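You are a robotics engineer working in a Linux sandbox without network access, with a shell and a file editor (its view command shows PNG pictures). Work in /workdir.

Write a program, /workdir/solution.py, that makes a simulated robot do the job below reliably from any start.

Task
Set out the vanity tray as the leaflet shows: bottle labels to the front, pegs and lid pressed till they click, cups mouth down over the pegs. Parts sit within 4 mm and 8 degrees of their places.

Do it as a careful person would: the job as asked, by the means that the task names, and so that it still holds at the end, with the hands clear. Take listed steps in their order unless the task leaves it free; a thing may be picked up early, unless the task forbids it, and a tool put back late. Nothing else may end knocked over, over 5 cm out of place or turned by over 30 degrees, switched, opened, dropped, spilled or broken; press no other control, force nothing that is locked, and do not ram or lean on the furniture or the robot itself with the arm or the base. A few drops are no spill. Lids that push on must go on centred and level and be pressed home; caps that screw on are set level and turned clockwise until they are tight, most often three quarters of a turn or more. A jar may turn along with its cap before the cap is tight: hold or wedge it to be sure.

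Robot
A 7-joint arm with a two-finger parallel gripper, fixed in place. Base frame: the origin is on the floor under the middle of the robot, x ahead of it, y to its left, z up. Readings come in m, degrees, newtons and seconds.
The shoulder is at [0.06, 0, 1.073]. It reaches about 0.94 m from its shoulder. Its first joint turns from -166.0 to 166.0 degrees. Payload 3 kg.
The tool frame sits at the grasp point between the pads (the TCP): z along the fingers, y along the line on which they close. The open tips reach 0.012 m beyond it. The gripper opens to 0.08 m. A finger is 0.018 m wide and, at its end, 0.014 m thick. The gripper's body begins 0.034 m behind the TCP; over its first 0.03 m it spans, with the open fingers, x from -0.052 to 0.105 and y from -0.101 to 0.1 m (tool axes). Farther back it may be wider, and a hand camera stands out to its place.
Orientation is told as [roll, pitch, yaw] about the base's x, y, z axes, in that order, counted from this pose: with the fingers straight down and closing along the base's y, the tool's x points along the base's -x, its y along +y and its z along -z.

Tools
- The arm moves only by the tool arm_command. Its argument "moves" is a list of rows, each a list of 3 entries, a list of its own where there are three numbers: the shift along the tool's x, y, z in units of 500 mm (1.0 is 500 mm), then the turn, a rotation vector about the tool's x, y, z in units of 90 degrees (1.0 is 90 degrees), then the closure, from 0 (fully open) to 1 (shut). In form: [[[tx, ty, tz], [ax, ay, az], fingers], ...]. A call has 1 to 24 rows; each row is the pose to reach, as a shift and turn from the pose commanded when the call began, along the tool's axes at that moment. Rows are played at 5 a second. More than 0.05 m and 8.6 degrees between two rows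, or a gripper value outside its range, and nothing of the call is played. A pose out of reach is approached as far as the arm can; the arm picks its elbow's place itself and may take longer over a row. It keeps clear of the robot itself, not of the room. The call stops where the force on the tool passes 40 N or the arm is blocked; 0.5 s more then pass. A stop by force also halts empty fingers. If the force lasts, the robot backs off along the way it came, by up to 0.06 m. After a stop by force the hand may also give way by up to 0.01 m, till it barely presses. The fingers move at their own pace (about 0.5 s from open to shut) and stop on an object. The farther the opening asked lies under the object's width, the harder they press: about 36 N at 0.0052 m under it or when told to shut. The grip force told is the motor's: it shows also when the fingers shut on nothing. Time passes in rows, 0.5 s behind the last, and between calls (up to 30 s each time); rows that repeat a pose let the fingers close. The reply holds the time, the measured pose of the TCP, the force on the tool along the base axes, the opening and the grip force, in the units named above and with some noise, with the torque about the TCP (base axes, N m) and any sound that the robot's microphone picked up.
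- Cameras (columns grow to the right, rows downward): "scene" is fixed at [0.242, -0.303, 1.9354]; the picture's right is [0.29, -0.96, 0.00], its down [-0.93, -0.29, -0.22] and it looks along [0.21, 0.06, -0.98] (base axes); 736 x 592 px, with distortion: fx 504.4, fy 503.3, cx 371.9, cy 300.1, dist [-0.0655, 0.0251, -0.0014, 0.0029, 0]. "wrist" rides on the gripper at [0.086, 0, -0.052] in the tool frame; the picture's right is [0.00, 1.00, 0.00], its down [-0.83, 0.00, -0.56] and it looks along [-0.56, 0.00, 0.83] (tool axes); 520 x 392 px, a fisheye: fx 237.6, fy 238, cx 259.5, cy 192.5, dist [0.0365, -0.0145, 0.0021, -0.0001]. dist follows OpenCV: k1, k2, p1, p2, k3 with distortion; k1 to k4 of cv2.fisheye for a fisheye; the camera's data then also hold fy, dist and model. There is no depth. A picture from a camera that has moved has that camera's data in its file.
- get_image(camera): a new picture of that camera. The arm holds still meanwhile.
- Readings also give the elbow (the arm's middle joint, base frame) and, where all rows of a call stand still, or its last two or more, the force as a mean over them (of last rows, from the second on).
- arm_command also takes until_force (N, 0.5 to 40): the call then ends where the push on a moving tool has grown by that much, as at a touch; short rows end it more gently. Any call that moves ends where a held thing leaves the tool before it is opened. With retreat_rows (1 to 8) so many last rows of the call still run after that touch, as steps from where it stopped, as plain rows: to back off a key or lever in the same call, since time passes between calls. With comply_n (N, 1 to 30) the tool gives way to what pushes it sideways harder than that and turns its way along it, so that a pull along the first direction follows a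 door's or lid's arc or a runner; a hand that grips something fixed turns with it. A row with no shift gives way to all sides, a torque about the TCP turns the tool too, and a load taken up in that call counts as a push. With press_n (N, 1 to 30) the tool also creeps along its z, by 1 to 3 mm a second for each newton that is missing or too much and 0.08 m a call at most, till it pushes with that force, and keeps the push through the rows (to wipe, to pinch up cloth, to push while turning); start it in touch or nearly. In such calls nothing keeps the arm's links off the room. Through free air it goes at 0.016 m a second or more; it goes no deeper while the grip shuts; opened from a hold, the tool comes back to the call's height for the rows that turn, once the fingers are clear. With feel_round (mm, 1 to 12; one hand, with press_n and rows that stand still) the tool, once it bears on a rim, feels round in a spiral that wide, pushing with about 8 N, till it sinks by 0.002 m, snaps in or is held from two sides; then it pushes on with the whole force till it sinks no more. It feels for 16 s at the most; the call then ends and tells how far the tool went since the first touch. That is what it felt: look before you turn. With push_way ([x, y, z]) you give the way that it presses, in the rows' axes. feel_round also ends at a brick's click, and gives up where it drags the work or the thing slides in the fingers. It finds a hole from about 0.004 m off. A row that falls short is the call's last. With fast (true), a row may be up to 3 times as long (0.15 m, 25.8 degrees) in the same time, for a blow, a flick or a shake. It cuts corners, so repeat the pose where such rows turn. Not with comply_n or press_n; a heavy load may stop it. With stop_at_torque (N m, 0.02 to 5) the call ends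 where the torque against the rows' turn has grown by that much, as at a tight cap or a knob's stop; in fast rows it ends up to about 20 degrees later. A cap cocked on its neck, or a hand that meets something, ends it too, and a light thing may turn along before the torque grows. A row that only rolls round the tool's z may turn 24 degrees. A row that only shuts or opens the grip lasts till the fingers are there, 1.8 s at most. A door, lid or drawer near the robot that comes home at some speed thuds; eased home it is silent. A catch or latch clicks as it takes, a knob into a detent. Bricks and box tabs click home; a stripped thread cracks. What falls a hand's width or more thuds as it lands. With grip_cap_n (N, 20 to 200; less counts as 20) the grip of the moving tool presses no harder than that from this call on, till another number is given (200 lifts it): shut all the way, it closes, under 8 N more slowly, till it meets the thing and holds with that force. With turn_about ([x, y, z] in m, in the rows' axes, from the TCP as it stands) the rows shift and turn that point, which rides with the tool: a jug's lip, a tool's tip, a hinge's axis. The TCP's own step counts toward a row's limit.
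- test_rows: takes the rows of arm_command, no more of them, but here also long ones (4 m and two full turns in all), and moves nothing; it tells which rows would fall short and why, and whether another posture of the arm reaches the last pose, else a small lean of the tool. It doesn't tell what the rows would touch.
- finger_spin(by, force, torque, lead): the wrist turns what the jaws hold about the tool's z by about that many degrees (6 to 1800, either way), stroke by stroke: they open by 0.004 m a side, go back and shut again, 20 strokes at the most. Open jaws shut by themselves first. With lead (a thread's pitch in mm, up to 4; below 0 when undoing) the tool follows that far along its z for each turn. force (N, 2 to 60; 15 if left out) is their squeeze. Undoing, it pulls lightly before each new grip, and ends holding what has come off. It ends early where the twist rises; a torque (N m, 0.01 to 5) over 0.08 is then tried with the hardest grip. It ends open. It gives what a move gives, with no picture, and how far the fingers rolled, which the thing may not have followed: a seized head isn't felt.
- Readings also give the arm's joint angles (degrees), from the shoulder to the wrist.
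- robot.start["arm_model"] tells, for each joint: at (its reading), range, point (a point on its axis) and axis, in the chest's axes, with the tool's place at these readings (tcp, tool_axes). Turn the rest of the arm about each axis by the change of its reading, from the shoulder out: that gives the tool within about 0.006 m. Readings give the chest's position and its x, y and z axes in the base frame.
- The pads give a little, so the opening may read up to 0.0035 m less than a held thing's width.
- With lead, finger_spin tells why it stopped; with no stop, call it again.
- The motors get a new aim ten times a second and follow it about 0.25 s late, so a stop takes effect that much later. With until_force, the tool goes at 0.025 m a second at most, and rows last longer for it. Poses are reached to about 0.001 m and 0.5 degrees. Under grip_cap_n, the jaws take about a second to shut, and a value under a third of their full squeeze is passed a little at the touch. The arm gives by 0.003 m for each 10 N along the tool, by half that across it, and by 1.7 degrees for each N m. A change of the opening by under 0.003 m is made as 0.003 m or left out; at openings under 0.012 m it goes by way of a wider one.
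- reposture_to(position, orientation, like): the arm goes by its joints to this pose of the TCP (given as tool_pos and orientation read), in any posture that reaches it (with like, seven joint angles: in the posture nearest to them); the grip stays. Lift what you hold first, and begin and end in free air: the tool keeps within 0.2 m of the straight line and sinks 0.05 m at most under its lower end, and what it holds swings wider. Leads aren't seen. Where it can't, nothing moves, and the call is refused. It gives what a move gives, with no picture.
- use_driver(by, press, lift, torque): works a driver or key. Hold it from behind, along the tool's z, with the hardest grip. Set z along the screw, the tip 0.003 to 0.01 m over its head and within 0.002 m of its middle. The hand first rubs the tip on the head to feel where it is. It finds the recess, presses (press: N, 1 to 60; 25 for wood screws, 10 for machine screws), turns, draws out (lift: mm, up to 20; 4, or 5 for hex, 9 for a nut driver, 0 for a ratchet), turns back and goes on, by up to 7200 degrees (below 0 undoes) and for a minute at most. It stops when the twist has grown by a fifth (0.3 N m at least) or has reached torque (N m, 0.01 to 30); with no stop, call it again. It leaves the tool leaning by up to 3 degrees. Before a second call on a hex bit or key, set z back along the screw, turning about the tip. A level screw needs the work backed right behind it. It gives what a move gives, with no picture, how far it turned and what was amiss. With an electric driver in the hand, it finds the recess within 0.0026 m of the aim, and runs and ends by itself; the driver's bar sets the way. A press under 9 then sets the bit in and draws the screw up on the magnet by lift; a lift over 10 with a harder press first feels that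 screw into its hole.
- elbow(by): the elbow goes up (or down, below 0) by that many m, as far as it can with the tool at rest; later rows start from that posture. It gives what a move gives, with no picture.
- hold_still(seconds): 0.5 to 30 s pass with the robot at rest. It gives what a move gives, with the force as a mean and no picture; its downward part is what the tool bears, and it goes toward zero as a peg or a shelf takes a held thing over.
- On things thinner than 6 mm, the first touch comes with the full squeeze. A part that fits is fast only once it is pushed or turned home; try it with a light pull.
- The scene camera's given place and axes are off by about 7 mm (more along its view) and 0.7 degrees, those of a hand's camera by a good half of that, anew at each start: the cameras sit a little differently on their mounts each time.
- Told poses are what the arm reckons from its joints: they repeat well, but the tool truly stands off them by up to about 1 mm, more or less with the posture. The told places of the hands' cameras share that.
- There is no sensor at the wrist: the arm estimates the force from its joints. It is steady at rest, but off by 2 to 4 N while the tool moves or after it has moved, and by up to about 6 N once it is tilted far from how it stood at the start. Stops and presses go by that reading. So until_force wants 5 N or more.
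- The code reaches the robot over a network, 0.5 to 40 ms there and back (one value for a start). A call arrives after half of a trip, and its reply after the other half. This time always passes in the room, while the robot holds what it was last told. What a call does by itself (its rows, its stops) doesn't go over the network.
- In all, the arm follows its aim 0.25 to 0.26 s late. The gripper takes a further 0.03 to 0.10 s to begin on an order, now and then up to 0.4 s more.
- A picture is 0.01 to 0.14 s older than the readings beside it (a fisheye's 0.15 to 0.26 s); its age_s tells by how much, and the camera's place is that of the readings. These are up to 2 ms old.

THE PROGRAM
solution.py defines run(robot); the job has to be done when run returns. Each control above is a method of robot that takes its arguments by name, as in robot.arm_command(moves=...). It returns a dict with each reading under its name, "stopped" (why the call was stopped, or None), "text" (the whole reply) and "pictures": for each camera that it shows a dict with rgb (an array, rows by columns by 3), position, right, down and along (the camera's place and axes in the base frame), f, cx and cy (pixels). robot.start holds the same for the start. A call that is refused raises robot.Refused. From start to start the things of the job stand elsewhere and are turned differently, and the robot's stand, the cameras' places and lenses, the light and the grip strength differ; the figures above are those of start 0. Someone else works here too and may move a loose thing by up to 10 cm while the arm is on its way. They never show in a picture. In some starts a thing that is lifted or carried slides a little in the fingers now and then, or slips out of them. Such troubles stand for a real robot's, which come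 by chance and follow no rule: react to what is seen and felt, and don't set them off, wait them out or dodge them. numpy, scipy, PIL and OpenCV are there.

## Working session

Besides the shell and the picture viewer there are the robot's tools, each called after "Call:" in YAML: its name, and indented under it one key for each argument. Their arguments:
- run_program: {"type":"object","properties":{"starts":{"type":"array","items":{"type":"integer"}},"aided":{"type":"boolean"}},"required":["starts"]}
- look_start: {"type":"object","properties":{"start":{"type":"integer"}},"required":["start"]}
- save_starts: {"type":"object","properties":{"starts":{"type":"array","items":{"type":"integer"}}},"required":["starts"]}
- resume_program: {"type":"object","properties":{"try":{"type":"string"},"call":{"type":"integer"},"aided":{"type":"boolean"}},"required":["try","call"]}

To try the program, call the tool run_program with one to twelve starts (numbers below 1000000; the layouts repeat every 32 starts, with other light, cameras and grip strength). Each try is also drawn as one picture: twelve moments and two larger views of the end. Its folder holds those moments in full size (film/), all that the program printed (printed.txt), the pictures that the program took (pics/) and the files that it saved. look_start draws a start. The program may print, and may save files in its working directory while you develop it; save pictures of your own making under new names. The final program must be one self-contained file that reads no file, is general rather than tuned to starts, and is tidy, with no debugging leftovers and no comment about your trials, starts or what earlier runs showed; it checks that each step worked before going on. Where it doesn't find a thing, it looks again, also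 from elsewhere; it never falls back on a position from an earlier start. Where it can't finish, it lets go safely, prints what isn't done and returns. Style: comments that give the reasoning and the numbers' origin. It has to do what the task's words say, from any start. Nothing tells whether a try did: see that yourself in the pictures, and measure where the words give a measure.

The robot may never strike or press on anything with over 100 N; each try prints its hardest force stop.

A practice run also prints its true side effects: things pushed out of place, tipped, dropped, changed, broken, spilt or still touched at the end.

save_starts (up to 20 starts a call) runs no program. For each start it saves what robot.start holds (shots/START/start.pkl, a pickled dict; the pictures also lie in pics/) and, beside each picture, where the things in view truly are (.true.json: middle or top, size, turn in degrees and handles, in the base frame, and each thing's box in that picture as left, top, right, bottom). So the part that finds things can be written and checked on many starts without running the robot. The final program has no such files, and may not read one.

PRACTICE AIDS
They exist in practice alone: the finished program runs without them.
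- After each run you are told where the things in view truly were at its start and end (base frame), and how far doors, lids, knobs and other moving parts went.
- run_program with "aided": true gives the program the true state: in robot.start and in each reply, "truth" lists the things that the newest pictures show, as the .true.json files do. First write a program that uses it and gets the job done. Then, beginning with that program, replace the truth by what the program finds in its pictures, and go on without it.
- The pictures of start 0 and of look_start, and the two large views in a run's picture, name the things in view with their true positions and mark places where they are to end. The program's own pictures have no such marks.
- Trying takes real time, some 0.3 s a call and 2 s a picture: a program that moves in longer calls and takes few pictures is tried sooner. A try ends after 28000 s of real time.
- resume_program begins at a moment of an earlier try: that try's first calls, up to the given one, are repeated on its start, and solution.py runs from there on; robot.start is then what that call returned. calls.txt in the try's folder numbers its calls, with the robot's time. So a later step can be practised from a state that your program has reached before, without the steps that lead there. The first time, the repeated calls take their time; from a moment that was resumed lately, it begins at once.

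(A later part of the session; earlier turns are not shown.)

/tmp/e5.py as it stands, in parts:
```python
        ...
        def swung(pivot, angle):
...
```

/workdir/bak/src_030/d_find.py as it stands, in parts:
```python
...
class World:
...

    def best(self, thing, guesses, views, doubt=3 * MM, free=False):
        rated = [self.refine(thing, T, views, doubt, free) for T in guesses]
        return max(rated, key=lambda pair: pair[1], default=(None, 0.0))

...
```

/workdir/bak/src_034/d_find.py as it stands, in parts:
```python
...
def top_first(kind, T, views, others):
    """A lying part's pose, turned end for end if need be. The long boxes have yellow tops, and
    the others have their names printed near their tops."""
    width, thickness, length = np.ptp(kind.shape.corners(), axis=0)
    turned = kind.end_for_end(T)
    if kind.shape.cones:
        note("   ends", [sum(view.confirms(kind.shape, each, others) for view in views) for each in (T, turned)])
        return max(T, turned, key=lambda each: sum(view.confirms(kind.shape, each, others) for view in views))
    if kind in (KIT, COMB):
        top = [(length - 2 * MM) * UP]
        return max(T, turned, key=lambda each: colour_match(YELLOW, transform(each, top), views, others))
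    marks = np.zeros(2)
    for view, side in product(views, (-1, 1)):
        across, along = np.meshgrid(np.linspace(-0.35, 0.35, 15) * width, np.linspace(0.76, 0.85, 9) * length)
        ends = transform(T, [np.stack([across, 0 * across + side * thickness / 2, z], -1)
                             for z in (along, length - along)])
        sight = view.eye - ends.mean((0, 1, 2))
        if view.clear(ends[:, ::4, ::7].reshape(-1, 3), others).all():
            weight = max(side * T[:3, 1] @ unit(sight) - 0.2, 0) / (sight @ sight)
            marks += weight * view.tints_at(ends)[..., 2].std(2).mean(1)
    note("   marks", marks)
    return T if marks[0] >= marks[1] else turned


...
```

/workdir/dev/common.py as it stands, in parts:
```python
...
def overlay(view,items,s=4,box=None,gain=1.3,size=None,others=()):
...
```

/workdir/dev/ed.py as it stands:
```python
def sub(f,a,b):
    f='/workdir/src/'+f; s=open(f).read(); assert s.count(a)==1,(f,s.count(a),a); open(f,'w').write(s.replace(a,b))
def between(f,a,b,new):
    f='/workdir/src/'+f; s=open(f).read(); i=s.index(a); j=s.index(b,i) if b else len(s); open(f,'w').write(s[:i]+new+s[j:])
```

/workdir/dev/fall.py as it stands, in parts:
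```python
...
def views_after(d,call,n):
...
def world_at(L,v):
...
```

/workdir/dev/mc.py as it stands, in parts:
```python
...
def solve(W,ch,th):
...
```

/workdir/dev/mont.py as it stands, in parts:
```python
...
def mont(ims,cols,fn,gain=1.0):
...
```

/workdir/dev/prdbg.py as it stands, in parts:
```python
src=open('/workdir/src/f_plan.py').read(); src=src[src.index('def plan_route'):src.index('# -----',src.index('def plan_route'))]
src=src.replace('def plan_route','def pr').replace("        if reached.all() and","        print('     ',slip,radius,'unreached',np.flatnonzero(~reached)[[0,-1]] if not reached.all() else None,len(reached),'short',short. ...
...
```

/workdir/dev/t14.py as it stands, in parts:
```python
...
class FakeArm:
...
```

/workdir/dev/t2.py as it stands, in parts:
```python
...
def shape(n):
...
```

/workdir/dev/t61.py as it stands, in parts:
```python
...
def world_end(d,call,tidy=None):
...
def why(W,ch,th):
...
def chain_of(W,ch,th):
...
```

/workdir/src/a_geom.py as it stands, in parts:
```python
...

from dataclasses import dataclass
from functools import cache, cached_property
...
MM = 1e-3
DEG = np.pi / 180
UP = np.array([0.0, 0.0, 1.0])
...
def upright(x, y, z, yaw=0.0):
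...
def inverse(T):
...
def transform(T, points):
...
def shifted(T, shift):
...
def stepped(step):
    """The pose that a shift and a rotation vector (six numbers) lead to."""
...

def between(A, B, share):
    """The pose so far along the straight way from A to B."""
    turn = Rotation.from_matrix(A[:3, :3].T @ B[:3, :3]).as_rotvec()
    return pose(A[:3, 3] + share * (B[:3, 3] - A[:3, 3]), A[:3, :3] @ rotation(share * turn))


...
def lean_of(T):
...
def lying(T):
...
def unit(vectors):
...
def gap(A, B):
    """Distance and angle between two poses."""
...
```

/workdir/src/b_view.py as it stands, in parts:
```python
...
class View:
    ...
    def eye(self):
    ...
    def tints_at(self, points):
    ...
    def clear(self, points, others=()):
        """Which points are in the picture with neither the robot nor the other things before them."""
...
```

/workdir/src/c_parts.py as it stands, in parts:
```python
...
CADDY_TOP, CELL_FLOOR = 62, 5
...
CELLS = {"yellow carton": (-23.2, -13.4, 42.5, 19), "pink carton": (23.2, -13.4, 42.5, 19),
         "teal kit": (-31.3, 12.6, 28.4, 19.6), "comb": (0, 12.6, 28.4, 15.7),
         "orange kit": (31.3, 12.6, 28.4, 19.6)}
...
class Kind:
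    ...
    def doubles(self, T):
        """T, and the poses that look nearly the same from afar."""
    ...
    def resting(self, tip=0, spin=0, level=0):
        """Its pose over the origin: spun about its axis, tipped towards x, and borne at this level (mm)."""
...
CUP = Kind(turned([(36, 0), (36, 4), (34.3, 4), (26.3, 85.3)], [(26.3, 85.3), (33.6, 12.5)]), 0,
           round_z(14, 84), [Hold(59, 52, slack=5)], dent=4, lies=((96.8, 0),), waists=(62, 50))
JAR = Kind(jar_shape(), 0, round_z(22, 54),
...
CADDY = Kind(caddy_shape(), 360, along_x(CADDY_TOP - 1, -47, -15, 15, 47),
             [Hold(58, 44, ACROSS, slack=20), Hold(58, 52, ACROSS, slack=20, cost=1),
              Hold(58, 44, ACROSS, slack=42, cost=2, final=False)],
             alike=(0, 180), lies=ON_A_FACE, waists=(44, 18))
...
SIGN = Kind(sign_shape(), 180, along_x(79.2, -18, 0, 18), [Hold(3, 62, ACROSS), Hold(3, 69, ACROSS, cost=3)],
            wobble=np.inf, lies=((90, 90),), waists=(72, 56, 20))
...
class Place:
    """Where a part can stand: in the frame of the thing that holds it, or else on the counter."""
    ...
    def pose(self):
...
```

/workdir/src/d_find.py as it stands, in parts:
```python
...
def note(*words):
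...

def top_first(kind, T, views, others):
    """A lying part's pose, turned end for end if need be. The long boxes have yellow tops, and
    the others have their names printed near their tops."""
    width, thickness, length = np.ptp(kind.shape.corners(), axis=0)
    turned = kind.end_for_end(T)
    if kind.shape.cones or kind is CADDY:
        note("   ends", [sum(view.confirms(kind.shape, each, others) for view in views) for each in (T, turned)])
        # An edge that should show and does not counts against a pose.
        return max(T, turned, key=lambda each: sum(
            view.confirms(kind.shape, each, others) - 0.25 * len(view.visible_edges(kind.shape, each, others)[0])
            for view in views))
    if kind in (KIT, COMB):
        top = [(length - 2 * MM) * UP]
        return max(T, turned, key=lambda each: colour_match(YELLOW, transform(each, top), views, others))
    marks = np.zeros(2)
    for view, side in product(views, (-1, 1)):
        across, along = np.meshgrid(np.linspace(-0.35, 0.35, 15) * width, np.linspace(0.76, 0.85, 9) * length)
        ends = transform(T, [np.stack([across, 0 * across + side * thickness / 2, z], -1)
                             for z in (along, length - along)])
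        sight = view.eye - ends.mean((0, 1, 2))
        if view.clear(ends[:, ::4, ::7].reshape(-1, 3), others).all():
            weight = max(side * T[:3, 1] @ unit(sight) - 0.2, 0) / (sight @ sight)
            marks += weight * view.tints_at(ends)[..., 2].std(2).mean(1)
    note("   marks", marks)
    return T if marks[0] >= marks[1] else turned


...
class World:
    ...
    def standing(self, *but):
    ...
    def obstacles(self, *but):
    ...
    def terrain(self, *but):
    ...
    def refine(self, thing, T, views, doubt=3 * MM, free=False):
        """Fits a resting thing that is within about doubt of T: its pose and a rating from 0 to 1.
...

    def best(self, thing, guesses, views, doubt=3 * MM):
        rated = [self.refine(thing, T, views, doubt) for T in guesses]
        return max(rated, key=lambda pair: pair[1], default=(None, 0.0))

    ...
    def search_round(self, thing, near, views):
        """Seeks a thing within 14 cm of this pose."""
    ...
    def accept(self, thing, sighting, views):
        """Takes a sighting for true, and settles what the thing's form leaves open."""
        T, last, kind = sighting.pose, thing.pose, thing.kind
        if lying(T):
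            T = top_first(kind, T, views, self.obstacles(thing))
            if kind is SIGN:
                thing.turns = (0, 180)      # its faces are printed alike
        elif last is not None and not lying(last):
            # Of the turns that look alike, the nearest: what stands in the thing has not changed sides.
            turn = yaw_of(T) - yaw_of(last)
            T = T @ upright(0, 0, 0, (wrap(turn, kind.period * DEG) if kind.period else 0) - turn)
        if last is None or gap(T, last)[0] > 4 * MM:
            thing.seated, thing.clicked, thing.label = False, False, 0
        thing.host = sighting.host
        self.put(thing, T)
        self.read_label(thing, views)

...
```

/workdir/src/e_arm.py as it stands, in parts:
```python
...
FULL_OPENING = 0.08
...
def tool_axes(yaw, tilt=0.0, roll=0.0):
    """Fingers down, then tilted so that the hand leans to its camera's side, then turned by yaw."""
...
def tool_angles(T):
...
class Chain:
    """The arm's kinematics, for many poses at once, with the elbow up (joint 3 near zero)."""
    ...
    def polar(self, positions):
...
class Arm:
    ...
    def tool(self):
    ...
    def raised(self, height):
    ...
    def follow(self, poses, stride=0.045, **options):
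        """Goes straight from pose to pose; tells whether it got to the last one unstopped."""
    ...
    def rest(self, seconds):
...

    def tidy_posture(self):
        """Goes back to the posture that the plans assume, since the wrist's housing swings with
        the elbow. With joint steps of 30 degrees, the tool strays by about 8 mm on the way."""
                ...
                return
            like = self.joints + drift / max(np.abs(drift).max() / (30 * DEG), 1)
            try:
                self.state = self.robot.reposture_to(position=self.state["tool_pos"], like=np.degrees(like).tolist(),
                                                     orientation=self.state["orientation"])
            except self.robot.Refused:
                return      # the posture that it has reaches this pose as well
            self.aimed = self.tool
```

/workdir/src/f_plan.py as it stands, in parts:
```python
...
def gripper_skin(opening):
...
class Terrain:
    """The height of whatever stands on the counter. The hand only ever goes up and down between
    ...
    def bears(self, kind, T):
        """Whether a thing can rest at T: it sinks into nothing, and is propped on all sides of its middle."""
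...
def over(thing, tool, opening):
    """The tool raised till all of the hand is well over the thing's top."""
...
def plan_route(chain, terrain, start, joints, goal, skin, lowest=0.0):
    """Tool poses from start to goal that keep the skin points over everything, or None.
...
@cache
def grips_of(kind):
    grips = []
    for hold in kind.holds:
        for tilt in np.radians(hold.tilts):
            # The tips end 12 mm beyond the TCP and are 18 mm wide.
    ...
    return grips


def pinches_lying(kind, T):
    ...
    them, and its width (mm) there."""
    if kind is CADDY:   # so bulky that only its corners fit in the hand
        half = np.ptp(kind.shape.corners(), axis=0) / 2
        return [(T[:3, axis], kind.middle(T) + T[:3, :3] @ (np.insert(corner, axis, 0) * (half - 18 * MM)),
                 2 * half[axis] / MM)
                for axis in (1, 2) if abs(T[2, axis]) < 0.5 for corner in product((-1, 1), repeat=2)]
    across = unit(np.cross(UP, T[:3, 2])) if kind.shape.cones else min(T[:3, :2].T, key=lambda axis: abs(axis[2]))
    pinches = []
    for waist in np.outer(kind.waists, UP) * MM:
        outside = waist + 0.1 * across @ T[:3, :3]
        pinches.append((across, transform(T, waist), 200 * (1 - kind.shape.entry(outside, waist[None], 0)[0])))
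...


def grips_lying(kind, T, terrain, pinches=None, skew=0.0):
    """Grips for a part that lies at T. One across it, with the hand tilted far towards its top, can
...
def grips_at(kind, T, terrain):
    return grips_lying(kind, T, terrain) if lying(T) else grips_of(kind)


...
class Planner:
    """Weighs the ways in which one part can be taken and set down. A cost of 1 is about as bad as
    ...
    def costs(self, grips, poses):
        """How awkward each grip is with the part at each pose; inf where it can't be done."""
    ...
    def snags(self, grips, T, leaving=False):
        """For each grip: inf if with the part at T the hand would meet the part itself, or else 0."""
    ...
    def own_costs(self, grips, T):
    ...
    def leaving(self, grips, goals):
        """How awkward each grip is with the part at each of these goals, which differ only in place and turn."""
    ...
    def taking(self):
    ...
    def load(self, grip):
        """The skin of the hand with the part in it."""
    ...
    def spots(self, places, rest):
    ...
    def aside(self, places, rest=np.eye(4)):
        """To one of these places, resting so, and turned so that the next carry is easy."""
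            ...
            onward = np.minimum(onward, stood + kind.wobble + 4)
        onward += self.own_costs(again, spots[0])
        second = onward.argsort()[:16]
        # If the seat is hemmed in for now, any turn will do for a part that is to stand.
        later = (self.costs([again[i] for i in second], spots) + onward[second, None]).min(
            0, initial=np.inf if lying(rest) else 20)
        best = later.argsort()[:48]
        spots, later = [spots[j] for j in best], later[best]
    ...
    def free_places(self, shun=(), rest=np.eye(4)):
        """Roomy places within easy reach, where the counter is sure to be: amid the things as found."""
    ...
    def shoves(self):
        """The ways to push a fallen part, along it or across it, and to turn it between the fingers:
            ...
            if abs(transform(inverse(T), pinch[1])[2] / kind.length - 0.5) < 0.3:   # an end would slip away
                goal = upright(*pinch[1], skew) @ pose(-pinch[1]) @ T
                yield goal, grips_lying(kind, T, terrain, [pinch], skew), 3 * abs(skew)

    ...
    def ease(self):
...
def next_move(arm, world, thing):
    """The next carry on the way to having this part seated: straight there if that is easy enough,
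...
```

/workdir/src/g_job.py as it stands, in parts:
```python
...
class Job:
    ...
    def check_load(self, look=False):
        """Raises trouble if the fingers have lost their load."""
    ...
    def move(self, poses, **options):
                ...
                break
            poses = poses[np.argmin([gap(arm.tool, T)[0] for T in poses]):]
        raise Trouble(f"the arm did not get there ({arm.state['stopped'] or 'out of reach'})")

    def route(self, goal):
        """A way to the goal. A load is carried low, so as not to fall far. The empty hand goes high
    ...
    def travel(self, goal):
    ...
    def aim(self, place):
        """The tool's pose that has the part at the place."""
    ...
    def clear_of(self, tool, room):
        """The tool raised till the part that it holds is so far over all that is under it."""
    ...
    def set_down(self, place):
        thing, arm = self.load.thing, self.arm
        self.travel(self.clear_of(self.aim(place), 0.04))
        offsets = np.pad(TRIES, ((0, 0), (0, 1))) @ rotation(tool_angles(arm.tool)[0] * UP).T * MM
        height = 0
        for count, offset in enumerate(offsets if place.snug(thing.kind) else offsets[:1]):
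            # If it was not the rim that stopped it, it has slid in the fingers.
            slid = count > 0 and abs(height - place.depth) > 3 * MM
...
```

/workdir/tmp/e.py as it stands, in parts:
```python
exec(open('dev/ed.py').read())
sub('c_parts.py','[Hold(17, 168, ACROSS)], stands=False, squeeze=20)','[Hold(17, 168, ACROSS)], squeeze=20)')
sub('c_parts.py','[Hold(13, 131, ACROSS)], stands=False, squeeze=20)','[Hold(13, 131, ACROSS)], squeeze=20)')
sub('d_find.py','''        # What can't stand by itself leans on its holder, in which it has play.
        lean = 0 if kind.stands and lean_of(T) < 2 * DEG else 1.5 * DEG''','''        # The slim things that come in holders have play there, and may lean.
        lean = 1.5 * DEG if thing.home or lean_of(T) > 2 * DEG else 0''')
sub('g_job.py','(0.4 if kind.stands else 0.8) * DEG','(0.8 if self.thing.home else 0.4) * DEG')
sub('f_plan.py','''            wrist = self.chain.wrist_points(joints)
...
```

```bash
cd /workdir && python3 - <<'E'
exec(open('dev/ed.py').read())
sub('c_parts.py','waists=(62, 50))','waists=(62, 50, 34, 16))')
E
ids=$(grep -h NONE tmp/cupA?.txt | cut -d' ' -f1 | tr '\n' ' '); set -- $ids; (ONLY=cup SIG=0.07 python3 dev/mc.py -s ${@:1:8} > tmp/c1.txt & ONLY=cup SIG=0.07 python3 dev/mc.py -s ${@:9} > tmp/c2.txt; wait); cat tmp/c1.txt tmp/c2.txt; python3 dev/t61.py 035_start80 300 "left cup";  python3 dev/t61.py 035_start66 120 "left cup"
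```

```text
2001 L0 left cup [421, 214, 31] r0.98 -> NONE 15s
2004 L14 right cup [332, 131, 31] r0.91 -> NONE 18s
2008 L14 right cup [320, 119, 31] r0.89 -> NONE 16s
2011 L14 right cup [390, 106, 31] r0.93 -> NONE 16s
2014 L7 right cup [181, 98, 51] r0.85 -> NONE 10s
2017 L8 right cup [448, 82, 31] r0.85 -> lay 13; stand 4; seat 0 7s
2018 L6 left cup [448, 128, 31] r0.95 -> NONE 17s
2022 L14 left cup [428, -4, 31] r0.88 -> NONE 13s
2031 L12 left cup [262, 39, 31] r0.84 -> NONE 4s
2033 L19 left cup [279, 131, 31] r0.84 -> NONE 13s
2035 L6 left cup [389, 71, 31] r0.87 -> NONE 17s
2047 L6 left cup [419, 102, 31] r0.91 -> NONE 16s
2049 L2 left cup [282, 111, 31] r0.89 -> NONE 16s
2054 L14 right cup [437, 100, 31] r0.96 -> NONE 17s
2068 L14 right cup [356, 58, 31] r0.87 -> NONE 20s
2069 L7 left cup [295, 57, 31] r0.88 -> right cup stand 0; lay 15; stand 5; seat 0 20s
left cup polar [0.24 0.82] axis vs bearing -37 grips 36 feasible 4
 reached 4 margin 36 wrist 4
  [(-28, -35, 15, np.float64(4.2)), (-16, -23, 15, np.float64(3.9))]
  -> lay 10.9 (-20>-20); stand 4.1 (32>-65); seat 0.0 (0>0)
left cup polar [0.07 0.87] axis vs bearing -25 grips 90 feasible 4
 reached 4 margin 90 wrist 4
  [(-56, -62, 15, np.float64(13.2)), (-44, -50, 15, np.float64(6.6))]
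  -> NONE
```

```bash
cd /workdir && cat > /tmp/r.py <<'E'
import sys; sys.argv=sys.argv[:1]
exec(open('/workdir/dev/t61.py').read().split("if __name__")[0])
W,ch=world_end('035_start66',120,'left cup'); th=W.things['left cup']; P=why(W,ch,th)
for i in np.flatnonzero(np.isfinite(P.taking)):
    g=P.grips[i]; start=th.pose@g.tool; o=over(th,start,g.opening)
    print(P.taking[i],tool_angles(start)/DEG,ch.chain.solve(o[None]),bool(plan_route(ch.chain,W.terrain(),ch.tool,ch.joints,o,gripper_skin(g.opening))))
    goal=shifted(start,(-0.15,-0.1,0)); print(bool(plan_route(ch.chain,P.terrain,start,ch.chain.solve(start[None])[0][0],goal,P.load(g))))
E
python3 /tmp/r.py
```

```text
left cup polar [0.07 0.87] axis vs bearing -25 grips 90 feasible 4
 reached 4 margin 90 wrist 4
  [(-56, -62, 15, np.float64(13.2)), (-44, -50, 15, np.float64(6.6))]
13.248897962953105 [159.4474 -56.       0.    ] (array([[ 0.1393,  1.2415, -0.1843,  0.9005, -1.1428,  0.2773, -1.6135]]), array([ True])) True
False
7.387125242579804 [159.4474 -52.       0.    ] (array([[ 0.1277,  1.2486, -0.1518,  0.8977, -0.9696,  0.2984, -1.8002]]), array([ True])) True
True
6.589205060731452 [159.4474 -48.       0.    ] (array([[ 0.1187,  1.2546, -0.1191,  0.8869, -0.8083,  0.3369, -1.9743]]), array([ True])) True
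True
6.599734174214315 [159.4474 -44.       0.    ] (array([[ 0.11  ,  1.2593, -0.0847,  0.8644, -0.6688,  0.3949, -2.1281]]), array([ True])) True
True
```

```bash
cd /workdir && cat > /tmp/r.py <<'E'
import sys; sys.argv=sys.argv[:1]
exec(open('/workdir/dev/t61.py').read().split("if __name__")[0])
W,ch=world_end('035_start66',120,'left cup'); th=W.things['left cup']; P=why(W,ch,th); kind=th.kind; T=th.pose
rests=[kind.resting(96.8,turn) for turn in range(0,360,2)]; rests.sort(key=lambda rest:-rest[2,:3]@T[2,:3]); rest=rests[0]
pl=P.free_places(rest=rest); sp=P.spots(pl,rest); G=[P.grips[i] for i in np.flatnonzero(np.isfinite(P.taking))]
print(len(pl),T[2],sp[0][2],P.snags(G,sp[0],True),np.isfinite(P.costs(G,sp)).sum(1),np.isfinite(P.costs(G,[shifted(s,0.0015*UP) for s in sp])).sum(1))
print([transform(sp[0]@g.tool,gripper_skin(g.opening))[:,2].min()-W.counter for g in G])
print(P.aside(pl,rest).cost)
E
python3 /tmp/r.py
```

```text
left cup polar [0.07 0.87] axis vs bearing -25 grips 90 feasible 4
 reached 4 margin 90 wrist 4
  [(-56, -62, 15, np.float64(13.2)), (-44, -50, 15, np.float64(6.6))]
5 [-0.9954 -0.0004 -0.096   0.7756] [-0.993   0.     -0.1184  0.7756] [0 0 0 0] [ 8  9 11 10] [ 8  9 11 12]
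[np.float64(0.024042904232016937), np.float64(0.02298810543177221), np.float64(0.027686774799993485), np.float64(0.027595390004513054)]
inf
```

```bash
cd /workdir && cat >> /tmp/r.py <<'E'
again=grips_at(kind,sp[0],Terrain([],W.counter)); stood=P.leaving(again,P.spots(pl,np.eye(4))).min(1); own=P.own_costs(again,sp[0])
print(len(again),np.isfinite(stood).sum(),np.isfinite(stood+own).sum()); on=stood+own; second=on.argsort()[:16]
later=(P.costs([again[i] for i in second],sp)+on[second,None]).min(0); C=P.costs(G,sp)
print(np.isfinite(later).sum(),(np.isfinite(later)&np.isfinite(C).any(0)).sum())
print([(np.round(ch.chain.polar(p),2)) for p in pl]); print(later.reshape(-1,12).round(0)); print(C.min(0).reshape(-1,12).round(0))
E
python3 /tmp/r.py | tail -14
```

```text
inf
102 8 8
20 0
[array([0.76, 0.68]), array([0.65, 0.73]), array([0.85, 0.74]), array([0.53, 0.76]), array([0.02, 0.87])]
[[ 4.  6.  6. inf inf inf inf inf inf  7.  5.  4.]
 [inf inf inf inf inf  6.  4.  7.  5.  5.  5.  6.]
 [inf inf inf inf inf inf inf inf inf inf  4.  4.]
 [inf inf inf inf  6.  4.  5.  7.  5. inf inf inf]
 [inf inf inf inf inf inf inf inf inf inf inf inf]]
[[inf inf inf  6.  0.  0. inf inf inf inf inf inf]
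 [ 1. inf  0.  0. inf inf inf inf inf inf inf inf]
 [inf inf inf inf  0. inf inf inf inf inf inf inf]
 [ 0.  0.  1. inf inf inf inf inf inf inf  0.  0.]
 [inf inf inf inf inf inf inf inf inf inf inf inf]]
```

```bash
cd /workdir && python3 - <<'E'
exec(open('dev/ed.py').read())
sub('f_plan.py','''        onward += self.own_costs(again, spots[0])
        second = onward.argsort()[:16]
        # If the seat is hemmed in for now, any turn will do for a part that is to stand.
        later = (self.costs([again[i] for i in second], spots) + onward[second, None]).min(
            0, initial=np.inf if lying(rest) else 20)
''','''        own = self.own_costs(again, spots[0])
        onward += own
        second = onward.argsort()[:16]
        # If no turn makes the next carry easy, any will do for a part that is to stand, or is hard to get at now.
        gains = not lying(rest) or self.taking.min(initial=0) > own.min() + 4
        later = (self.costs([again[i] for i in second], spots) + onward[second, None]).min(
            0, initial=20 if gains else np.inf)
''')
E
sed -i 's/self.taking.min(initial=0) > own.min() + 4/self.taking.min(initial=np.inf) > own.min() + 4/' src/f_plan.py
python3 dev/t61.py 035_start66 120 "left cup"; cat dev/t14.py | head -30; cat > /tmp/r.py <<'E'
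import sys; sys.argv=sys.argv[:1]
exec(open('/workdir/dev/t61.py').read().split("if __name__")[0])
L=pickle.load(open('runs/035_start78/log.pkl','rb'))
W,ch=world_end('035_start78',899); th=W.things['body lotion']
ch.tool=[m for m in L['pics'] if m['call']<=898][-1]['tool']; ch.joints=ch.chain.solve(ch.tool[None])[0][0]
m=next_move(ch,W,th); print(m.cost,m.place.pose[:3,3],tool_angles(m.place.pose@m.grip.tool)/DEG,ch.chain.polar(m.place.pose[:3,3]))
m2=[x for x in L['pics'] if x['call']>909][0]; held=m2['held']; print(gap(held,inverse(m.grip.tool)))
start=[x for x in L['pics'] if x['call']==909][0]['tool']; W.carried=th; ter=W.terrain()
J=np.radians([o['joint angles'] for n,kw,o in L['calls'][:909] if 'joint angles' in o][-1])
skin=np.vstack([gripper_skin(m.grip.opening),transform(held,th.kind.shape.skin(7*MM))])
for yaw in (0,10,-10,20,-20):
  for up in (0,0.04):
    g=shifted(m.place.pose@upright(0,0,0,yaw*DEG)@inverse(held),up*UP); j,ok=ch.chain.solve(g[None])
    print(yaw,up,(j/DEG).round(),ok,bool(plan_route(ch.chain,ter,start,J,g,skin)))
E
python3 /tmp/r.py
```

```text
left cup polar [0.07 0.87] axis vs bearing -25 grips 90 feasible 4
 reached 4 margin 90 wrist 4
  [(-56, -62, 15, np.float64(13.2)), (-44, -50, 15, np.float64(6.6))]
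  -> lay 26.8 (-44>-43); lay 8.3 (-8>-8); stand 4.0 (32>-65); seat 0.0 (0>0)
exec(open('/workdir/dev/common.py').read())
class FakeArm:
    def __init__(s,ch): s.chain=ch; s.go(pose((0.55,0,1.05),tool_axes(0)))
    def go(s,T): s.tool=T; s.joints=s.chain.solve(T[None])[0][0]
    def after(s,m): s.go(over(m.thing,m.place.pose@m.grip.tool,m.grip.opening))
def world_of(n):
    poses,counter,start=pickle.load(open(f'tmp/world{n}.pkl','rb'))
    W=World(); W.counter=counter; ch=Chain(start)
    tr=truth_of(pickle.load(open(SURVEYS[n]+'/log.pkl','rb')))
    for k,T in poses.items():
        th=W.things[k]; th.pose=T
        if th.kind is BOTTLE: th.pose=T@upright(0,0,0,-truth_err(th,tr)[1]*DEG)
    W.extent=Delaunay([t.pose[:2,3] for t in W.things.values()])
    return W,FakeArm(ch)
def plan_all(W,ch,until=None):
    out=[]
    for th in W.things.values():
        if not th.seat: continue
        if th.name==until: break
        for k in range(5):
            m=next_move(ch,W,th)
            if m.grip is None: out.append('%s NONE'%th.name); th.pose=W.seats(th)[0].pose; break
            if m.place.host is None:
                out.append('[%s: %s aside %.1f t%.0f]'%(th.name,m.thing.name,m.cost,tool_angles(m.grip.tool)[1]/DEG)); m.thing.pose=m.place.pose; ch.after(m); continue
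            if m.cost>6.6 or k: out.append('%s %.1f t%.0f'%(th.name,m.cost,tool_angles(m.grip.tool)[1]/DEG))
            th.pose=m.place.pose; ch.after(m); break
        th.seated=True
    return out
if __name__=='__main__' and len(sys.argv)>1:
  for n in map(int,sys.argv[1:]):
12.16999386853688 [0.22   0.53   0.7395] [180. -74.  -0.] (np.float64(1.2773320241542507), np.float64(0.5534618776392825))
(np.float64(0.0014975553394174182), 0.026219643378881576)
0 0 [[ 95.  41.  -3. 116. -80.  73. -24.]] [ True] False
0 0.04 [[ 94.  36.  -3. 119. -80.  74. -27.]] [ True] False
10 0 [[ 94.  39.  -4. 122. -91.  69. -21.]] [ True] False
10 0.04 [[ 94.  33.  -3. 125. -91.  69. -24.]] [ True] False
-10 0 [[ 94.  45.  -3. 110. -70.  78. -26.]] [ True] True
-10 0.04 [[ 94.  39.  -2. 112. -70.  79. -29.]] [ True] True
20 0 [[  93.   36.   -4.  126. -103.   65.  -17.]] [ True] False
20 0.04 [[  92.   30.   -3.  129. -103.   65.  -21.]] [ True] False
-20 0 [[ 94.  48.  -2. 102. -61.  84. -28.]] [ True] True
-20 0.04 [[ 94.  43.  -2. 105. -61.  85. -30.]] [ True] True
```

```bash
cd /workdir && python3 - <<'E'
exec(open('dev/ed.py').read())
sub('a_geom.py','''def between(A, B, share):''','''def swung(T, pivot, angle):
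    """T after a turn about the vertical through the pivot."""
    return upright(*pivot, angle) @ pose(-pivot) @ T


def between(A, B, share):''')
sub('f_plan.py','''                goal = upright(*pinch[1], skew) @ pose(-pinch[1]) @ T
                yield goal, grips_lying(''','''                yield swung(T, pinch[1], skew), grips_lying(''')
sub('f_plan.py','if abs(T[2, axis]) < 0.5 for corner','if abs(T[2, axis]) < 0.7 for corner')
sub('g_job.py','''        thing, arm = self.load.thing, self.arm
        self.travel(self.clear_of(self.aim(place), 0.04))
''','''        thing, arm = self.load.thing, self.arm
        if not place.host:      # it sits a little off in the fingers, which may take another turn of the hand
            options = (Place(swung(place.pose, thing.kind.middle(place.pose), turn * DEG)) for turn in (0, 10, -10, 20, -20))
            place = next((each for each in options if self.route(self.clear_of(self.aim(each), 0.04))), place)
        self.travel(self.clear_of(self.aim(place), 0.04))
''')
# caddy
sub('d_find.py','''def top_first(kind, T, views, others):
''','''def cells_first(T, views, others):
    """The caddy's pose, rolled by quarter turns till its cells are where the pictures show them.
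    Its sides are as wide as its top, and dark too, but of a log brightness of -1.6 against -3."""
    def blackness(T):
        cells = transform(T, [(x * MM, y * MM, CADDY.length) for x, y, *_ in CELLS.values()])
        return sum((-2.2 - view.tints_at(cells[view.clear(cells, others)])[:, 2]).sum()
                   for view in views if unit(view.eye - cells[0]) @ T[:3, 2] > 0.3)

    middle = pose(CADDY.length / 2 * UP)
    rolled = [T @ middle @ stepped([0, 0, 0, roll * DEG, 0, 0]) @ inverse(middle) for roll in (90, -90, 180)]
    return max([T] + rolled, key=blackness)


def top_first(kind, T, views, others):
''')
sub('d_find.py','    if kind.shape.cones or kind is CADDY:\n','    if kind.shape.cones:\n')
sub('d_find.py','''        if lying(T):
            T = top_first(kind, T, views, self.obstacles(thing))
            if kind is SIGN:
                thing.turns = (0, 180)      # its faces are printed alike
        elif last is not None and not lying(last):
''','''        if kind is CADDY:
            rolled = cells_first(T, views, self.obstacles(thing))
            T = T if rolled is T else self.refine(thing, rolled, views, free=True)[0]
        elif lying(T):
            T = top_first(kind, T, views, self.obstacles(thing))
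            if kind is SIGN:
                thing.turns = (0, 180)      # its faces are printed alike
        if last is not None and not lying(last) and not lying(T):
''')
# wrist
sub('e_arm.py','''            like = self.joints + drift / max(np.abs(drift).max() / (30 * DEG), 1)
            try:
                self.state = self.robot.reposture_to(position=self.state["tool_pos"], like=np.degrees(like).tolist(),
                                                     orientation=self.state["orientation"])
            except self.robot.Refused:
                return      # the posture that it has reaches this pose as well
            self.aimed = self.tool''','''            if not self.reposture(self.tool, self.joints + drift / max(np.abs(drift).max() / (30 * DEG), 1)):
                return      # the posture that it has reaches this pose as well''')
sub('e_arm.py','''    def tidy_posture(self):''','''    def reposture(self, T, joints):
        """Goes by its joints to this pose, in a posture like this one; tells whether it could."""
        yaw, tilt, roll = np.degrees(tool_angles(T)).tolist()
        try:
            self.state = self.robot.reposture_to(position=T[:3, 3].tolist(), orientation=[roll, -tilt, yaw],
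                                                 like=np.degrees(joints).tolist())
        except self.robot.Refused:
            return False
        self.aimed = self.tool
        return True

    def tidy_posture(self):''')
sub('g_job.py','''            poses = poses[np.argmin([gap(arm.tool, T)[0] for T in poses]):]
        raise''','''            poses = poses[np.argmin([gap(arm.tool, T)[0] for T in poses]):]
        else:
            self.untwist()
        raise''')
sub('g_job.py','''    def route(self, goal):''','''    def untwist(self):
        """A wrist that has passed through straight can end up turned over, and stuck at the end of
        its range. It takes a wide swing of the hand to right it, so that is done high over everything."""
        arm = self.arm
        arm.follow([arm.raised(max(self.world.counter + 0.3 - arm.tool[2, 3], 0))], stride=0.02)
        bearing = arm.chain.polar(arm.tool[:3, 3])[0]
        high = pose(arm.chain.shoulder + [0.5 * np.cos(bearing), 0.5 * np.sin(bearing), 0.1], tool_axes(bearing))
        arm.reposture(high, arm.chain.solve(high[None])[0][0])
        note("   untwisted", arm.state["joint angles"])
        self.check_load()

    def route(self, goal):''')
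E
sed -n '/def move/,/def route/p' src/g_job.py; cat dev/t66.py
```

```text
    def move(self, poses, **options):
        arm = self.arm
        for _ in range(3):
            arrived = arm.follow(poses, **options)
            self.check_load()
            if arrived:
                return
            if arm.state["stopped"] and not arm.alarmed:
                break
            poses = poses[np.argmin([gap(arm.tool, T)[0] for T in poses]):]
        else:
            self.untwist()
        raise Trouble(f"the arm did not get there ({arm.state['stopped'] or 'out of reach'})")

    def untwist(self):
        """A wrist that has passed through straight can end up turned over, and stuck at the end of
        its range. It takes a wide swing of the hand to right it, so that is done high over everything."""
        arm = self.arm
        arm.follow([arm.raised(max(self.world.counter + 0.3 - arm.tool[2, 3], 0))], stride=0.02)
        bearing = arm.chain.polar(arm.tool[:3, 3])[0]
        high = pose(arm.chain.shoulder + [0.5 * np.cos(bearing), 0.5 * np.sin(bearing), 0.1], tool_axes(bearing))
        arm.reposture(high, arm.chain.solve(high[None])[0][0])
        note("   untwisted", arm.state["joint angles"])
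        self.check_load()

    def route(self, goal):
# offline search_round after a given call: RUN CALL NAME NVIEWS
import sys; args=sys.argv[1:]
exec(open('/workdir/dev/fall.py').read())
d,c,n,k=args[0],int(args[1]),args[2],int(args[3])
L,V=views_after(d,c,k); W=world_at(L,V[0]); th=W.things[n]; th.seated=False
if len(args)>4: th.pose=W.seats(th)[0].pose; th.host=W.tray
S=W.search_round(th,th.pose,V); print([v.meta['call'] for v in V],S.rating,S.host and S.host.name,lean_of(S.pose)/DEG,th.kind.middle(S.pose))
mont([overlay(v,[(th.kind.shape,S.pose)],size=400,others=W.obstacles(th)) for v in V],4,'/tmp/a.png')
```

```bash
cd /workdir && cat dev/state.py; cat > /tmp/r.py <<'E'
import sys; sys.argv=sys.argv[:1]
exec(open('/workdir/dev/fall.py').read())
exec(open('/workdir/dev/t61.py').read().split("if __name__")[0])
note=lambda *a:None
ims=[]
for d,c in (('035_start80',392),('035_start97',426),('035_start97',385),('034_start78',None)):
    if c is None: c=int([l for l in open('runs/'+d+'/notes.txt') if 'caddy slipped' in l][0].split()[-1])
    L,V=views_after('runs/'+d,c,4); W=world_at(L,V[0]); th=W.things['caddy']; th.seated=False
    S=W.search_round(th,th.pose,V); W.accept(th,S,V); print(d,S.rating,lean_of(S.pose)/DEG,lean_of(th.pose)/DEG,th.kind.middle(th.pose),W.refine(th,th.pose,V)[1])
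    ims+=[overlay(v,[(th.kind.shape,th.pose)],size=300,others=W.obstacles(th)) for v in V]
    ch=FakeArm(Chain(L['start'])); print(chain_of(W,ch,th))
mont(ims,4,'/tmp/a.png')
E
python3 /tmp/r.py
```

```text
def world_at(run,name):
    S=pickle.load(open(run+'/log.pkl','rb'))['states'][name]; W=World(); W.counter=S['counter']; W.extent=Delaunay(S['extent'])
    for k,(p,h,s,l) in S['things'].items():
        t=W.things[k]; t.pose,t.host,t.seated,t.label=p,h and W.things[h],s,l
    return W,Chain(S['start'])
def explain(ch,W,th,top=8):
    P=Planner(ch,W,th)
    print('take',np.sort(P.taking)[:4].round(1),'seat',np.sort(P.seating.min(1))[:4].round(1))
    rows=[]
    for g in P.grips:
        for s in P.seats[:4]:
            T=(s@g.tool)[None]; m=P.terrain.margin(carried(T,gripper_skin(g.opening)))[0]; j,ok=ch.solve(T)
            w=P.terrain.headroom(ch.wrist_points(j),8)[0]
            if m: rows.append((g.cost,g.hold.width,(tool_angles(T[0])[:2]/DEG).round().tolist(),'off %.0f'%(g.tool[0,3]*1000+g.tool[1,3]*1000),'margin',m,'ok',ok[0],'wrist %.0f'%(w*1000),(j[0]/DEG).round().tolist()))
    for r in sorted(rows,key=lambda r:r[0])[:top]: print(*r)
    return P
035_start80 0.4856143927574158 126.8032815004912 126.8032815004912 [0.3729 0.466  0.7793] 0.5938036
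NONE
035_start97 0.3742562 118.81950160961918 58.12975788652731 [0.3061 0.4593 0.7771] 0.4858744
NONE
035_start97 0.36309576 24.96133705998953 24.96133705998953 [0.2989 0.4494 0.7786] 0.4627718
stand 5.9 (-14>-16); seat 0.0 (0>0)
034_start78 0.7219623637199402 90.0 90.0 [0.3733 0.4286 0.7683] 0.7512082
NONE
```

View /tmp/a.png

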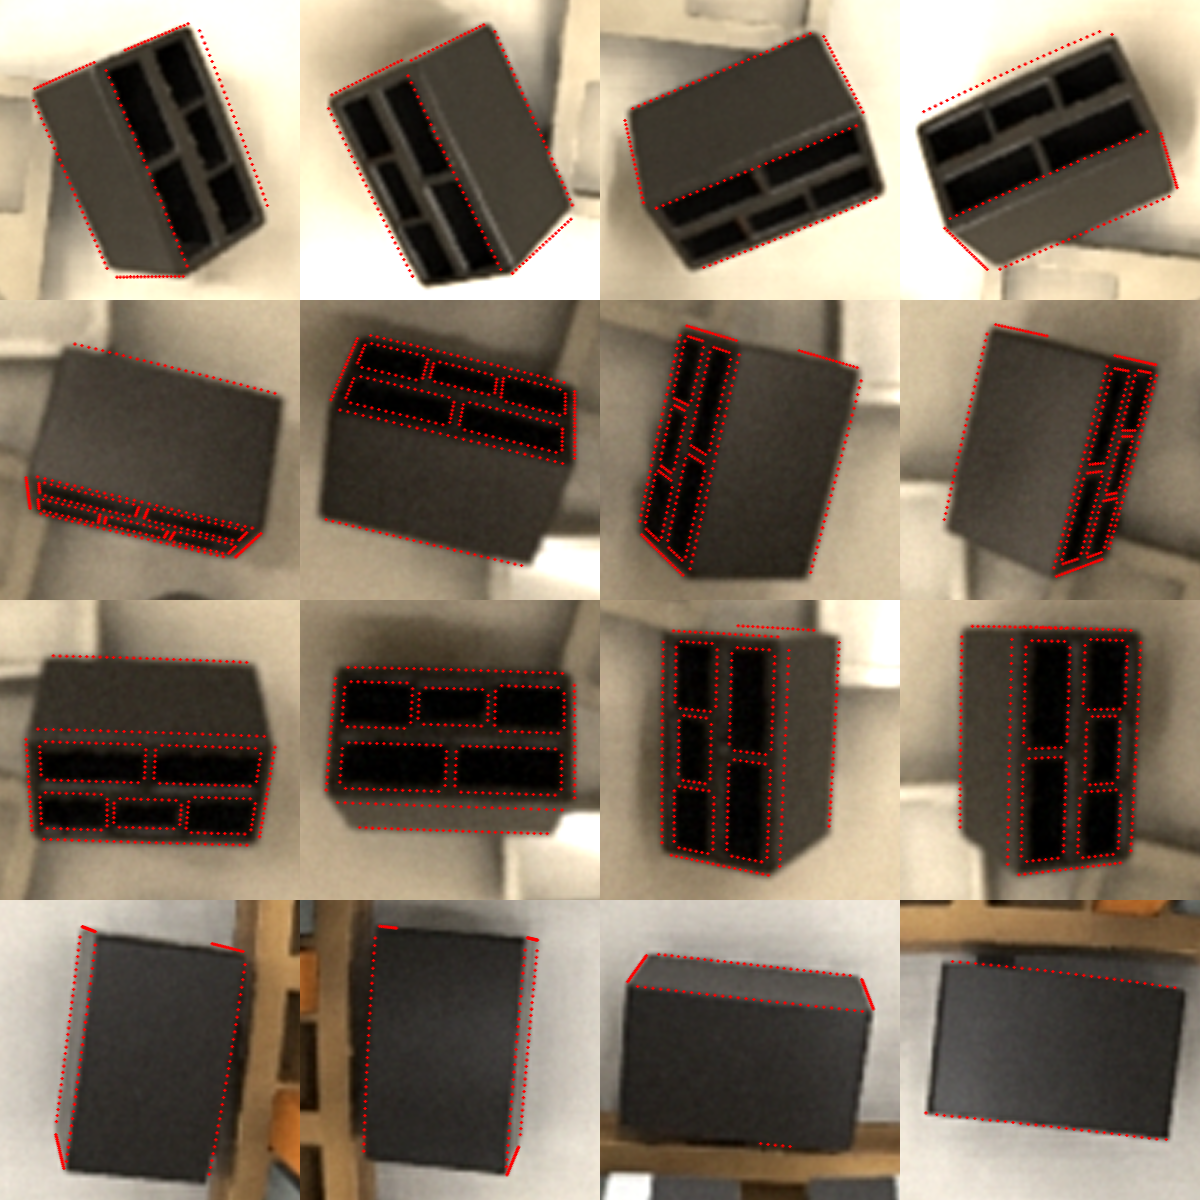

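```bash
cd /workdir && python3 - <<'E'
exec(open('dev/ed.py').read())
between('d_find.py','def cells_first(','def top_first(','''def cells_first(T, views, others):
    """The caddy's pose, rolled by quarter turns till its cells are where the pictures show them.
    Its sides are as wide as its top, and dark too, but of a log brightness of -1.6 against -2.6."""
    def blackness(T):
        top = transform(T, np.array(list(product(range(-36, 37, 12), range(-18, 19, 9), [CADDY_TOP]))) * MM)
        return sum((-2 - view.tints_at(top[view.clear(top, others)])[:, 2]).sum()
                   for view in views if unit(view.eye - top.mean(0)) @ T[:3, 2] > 0.3)

    middle = pose(CADDY.length / 2 * UP)
    rolled = [T @ middle @ stepped([0, 0, 0, roll * DEG, 0, 0]) @ inverse(middle) for roll in (90, -90, 180)]
    note("   black", [round(blackness(each)) for each in [T] + rolled])
    return max([T] + rolled, key=blackness)


''')
sub('d_find.py','''            T = T if rolled is T else self.refine(thing, rolled, views, free=True)[0]
''','''            T = T if rolled is T else self.best(thing, kind.doubles(rolled), views, 6 * MM, free=True)[0]
''')
sub('d_find.py','''    def best(self, thing, guesses, views, doubt=3 * MM):
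        rated = [self.refine(thing, T, views, doubt) for T in guesses]''','''    def best(self, thing, guesses, views, doubt=3 * MM, free=False):
        rated = [self.refine(thing, T, views, doubt, free) for T in guesses]''')
sub('f_plan.py','''def grips_of(kind):
    grips = []
    for hold in kind.holds:
''','''def grips_of(kind, wider=0):
    grips = []
    for hold in kind.holds:
        hold = replace(hold, spare=min(hold.spare + wider, (FULL_OPENING / MM - hold.width) / 2))
''')
sub('f_plan.py','''    return grips_lying(kind, T, terrain) if lying(T) else grips_of(kind)
''','''    # The hand comes straight down, so to get its tips 2 cm down a part that leans, it opens wider.
    return grips_lying(kind, T, terrain) if lying(T) else grips_of(kind, int(20 * np.tan(lean_of(T))))
''')
sub('a_geom.py','from dataclasses import dataclass','from dataclasses import dataclass, replace')
E
sed -i 's/^note=lambda.*//' /tmp/r.py; sed -i 's/^ims=\[\]/ims=[]; note=lambda *a: "black" in a[0] and print(*a)/' /tmp/r.py; cat >> /tmp/r.py <<'E'
P=why(W,ch,th)
parts=[o for o in W.standing(th) if o.seat and not o.seated]; print(Planner(ch,W,th,parts).ease())
for goal,grips,effort in P.shoves():
    if grips: print((goal-th.pose)[:3,3].round(3),len(grips),np.isfinite(P.costs(grips,[th.pose])).sum(),P.terrain.bears(th.kind,goal),P.costs(grips_lying(th.kind,goal,P.terrain),[goal]).min(initial=np.inf))
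print(transform(inverse(W.things['rack'].pose),th.kind.middle(th.pose)))
E
python3 /tmp/r.py
```

```text
   black [0, 0, 32, -79]
035_start80 0.4856143927574158 126.8032815004912 29.01204745978693 [0.375  0.4659 0.7789] 0.5095612
seat 0.6 (0>0)
   black [0, 0, -112, 25]
035_start97 0.3742562 118.81950160961918 58.06647279846931 [0.3061 0.4594 0.7771] 0.48347995
NONE
   black [66, -80, 0, 0]
035_start97 0.36309576 24.96133705998953 24.96133705998953 [0.2989 0.4494 0.7786] 0.4627718
stand 5.2 (14>16); seat 0.0 (0>0)
   black [0, 0, -73, 0]
034_start78 0.7219623637199402 90.0 90.0 [0.3733 0.4286 0.7683] 0.7512082
NONE
caddy polar [0.88 0.52] axis vs bearing 80 grips 0 feasible 0
infTraceback (most recent call last):
  File "/tmp/r.py", line 15, in <module>
    for goal,grips,effort in P.shoves():
                             ^^^^^^^^
AttributeError: 'NoneType' object has no attribute 'shoves'
```

```bash
cd /workdir && ls && ls src dev bak runs | head -150 && wc -l src/*.py
```

```text
bak
dev
pics
runs
shots
solution.py
src
start0
tmp
bak:
final_029.py
src_024b
src_025b
src_030
src_032
src_033
src_034
src_035

dev:
bot.py
brief.py
build.sh
calls.py
cam.py
carry.py
common.py
drop.py
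dropall.sh
dropnotes.sh
ed.py
explore_lib.py
fall.py
hook.py
lint.py
m.py
m2.py
mc.py
mcw.py
mont.py
moves.py
only.py
prdbg.py
probe.sh
rect.py
rel.py
resume.py
show.py
signs.py
slides.py
state.py
stats.py
story.py
strip.py
t1.py
t10.py
t11.py
t12.py
t13.py
t14.py
t15.py
t16.py
t17.py
t18.py
t19.py
t2.py
t20.py
t21.py
t22.py
t3.py
t30.py
t31.py
t32.py
t33.py
t34.py
t35.py
t36.py
t37.py
t38.py
t39.py
t4.py
t40.py
t41.py
t42.py
t43.py
t44.py
t45.py
t46.py
t47.py
t48.py
t49.py
t5.py
t50.py
t51.py
t52.py
t53.py
t54.py
t55.py
t56.py
t57.py
t58.py
t59.py
t6.py
t60.py
t61.py
t62.py
t63.py
t64.py
t65.py
t66.py
t67.py
t68.py
t7.py
t70.py
t71.py
t72.py
t73.py
t74.py
t8.py
t9.py

runs:
002_start1
004_start0
005_start0
006_start0
007_start0
007_start7
008_start1
008_start10
008_start11
008_start2
008_start3
008_start4
008_start5
008_start6
008_start8
008_start9
009_start0
010_start0
011_start0
012_start0
013_start0
013_start1
014_start0
015_start1
016_start0
017_start0
018_start32
019_start32
020_start32
021_start1
021_start32
021_start4
021_start5
022_start33
022_start36
022_start6
022_start8
   237 src/a_geom.py
   160 src/b_view.py
   287 src/c_parts.py
   526 src/d_find.py
   245 src/e_arm.py
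   480 src/f_plan.py
   622 src/g_job.py
    11 src/z_run.py
  2568 total
```

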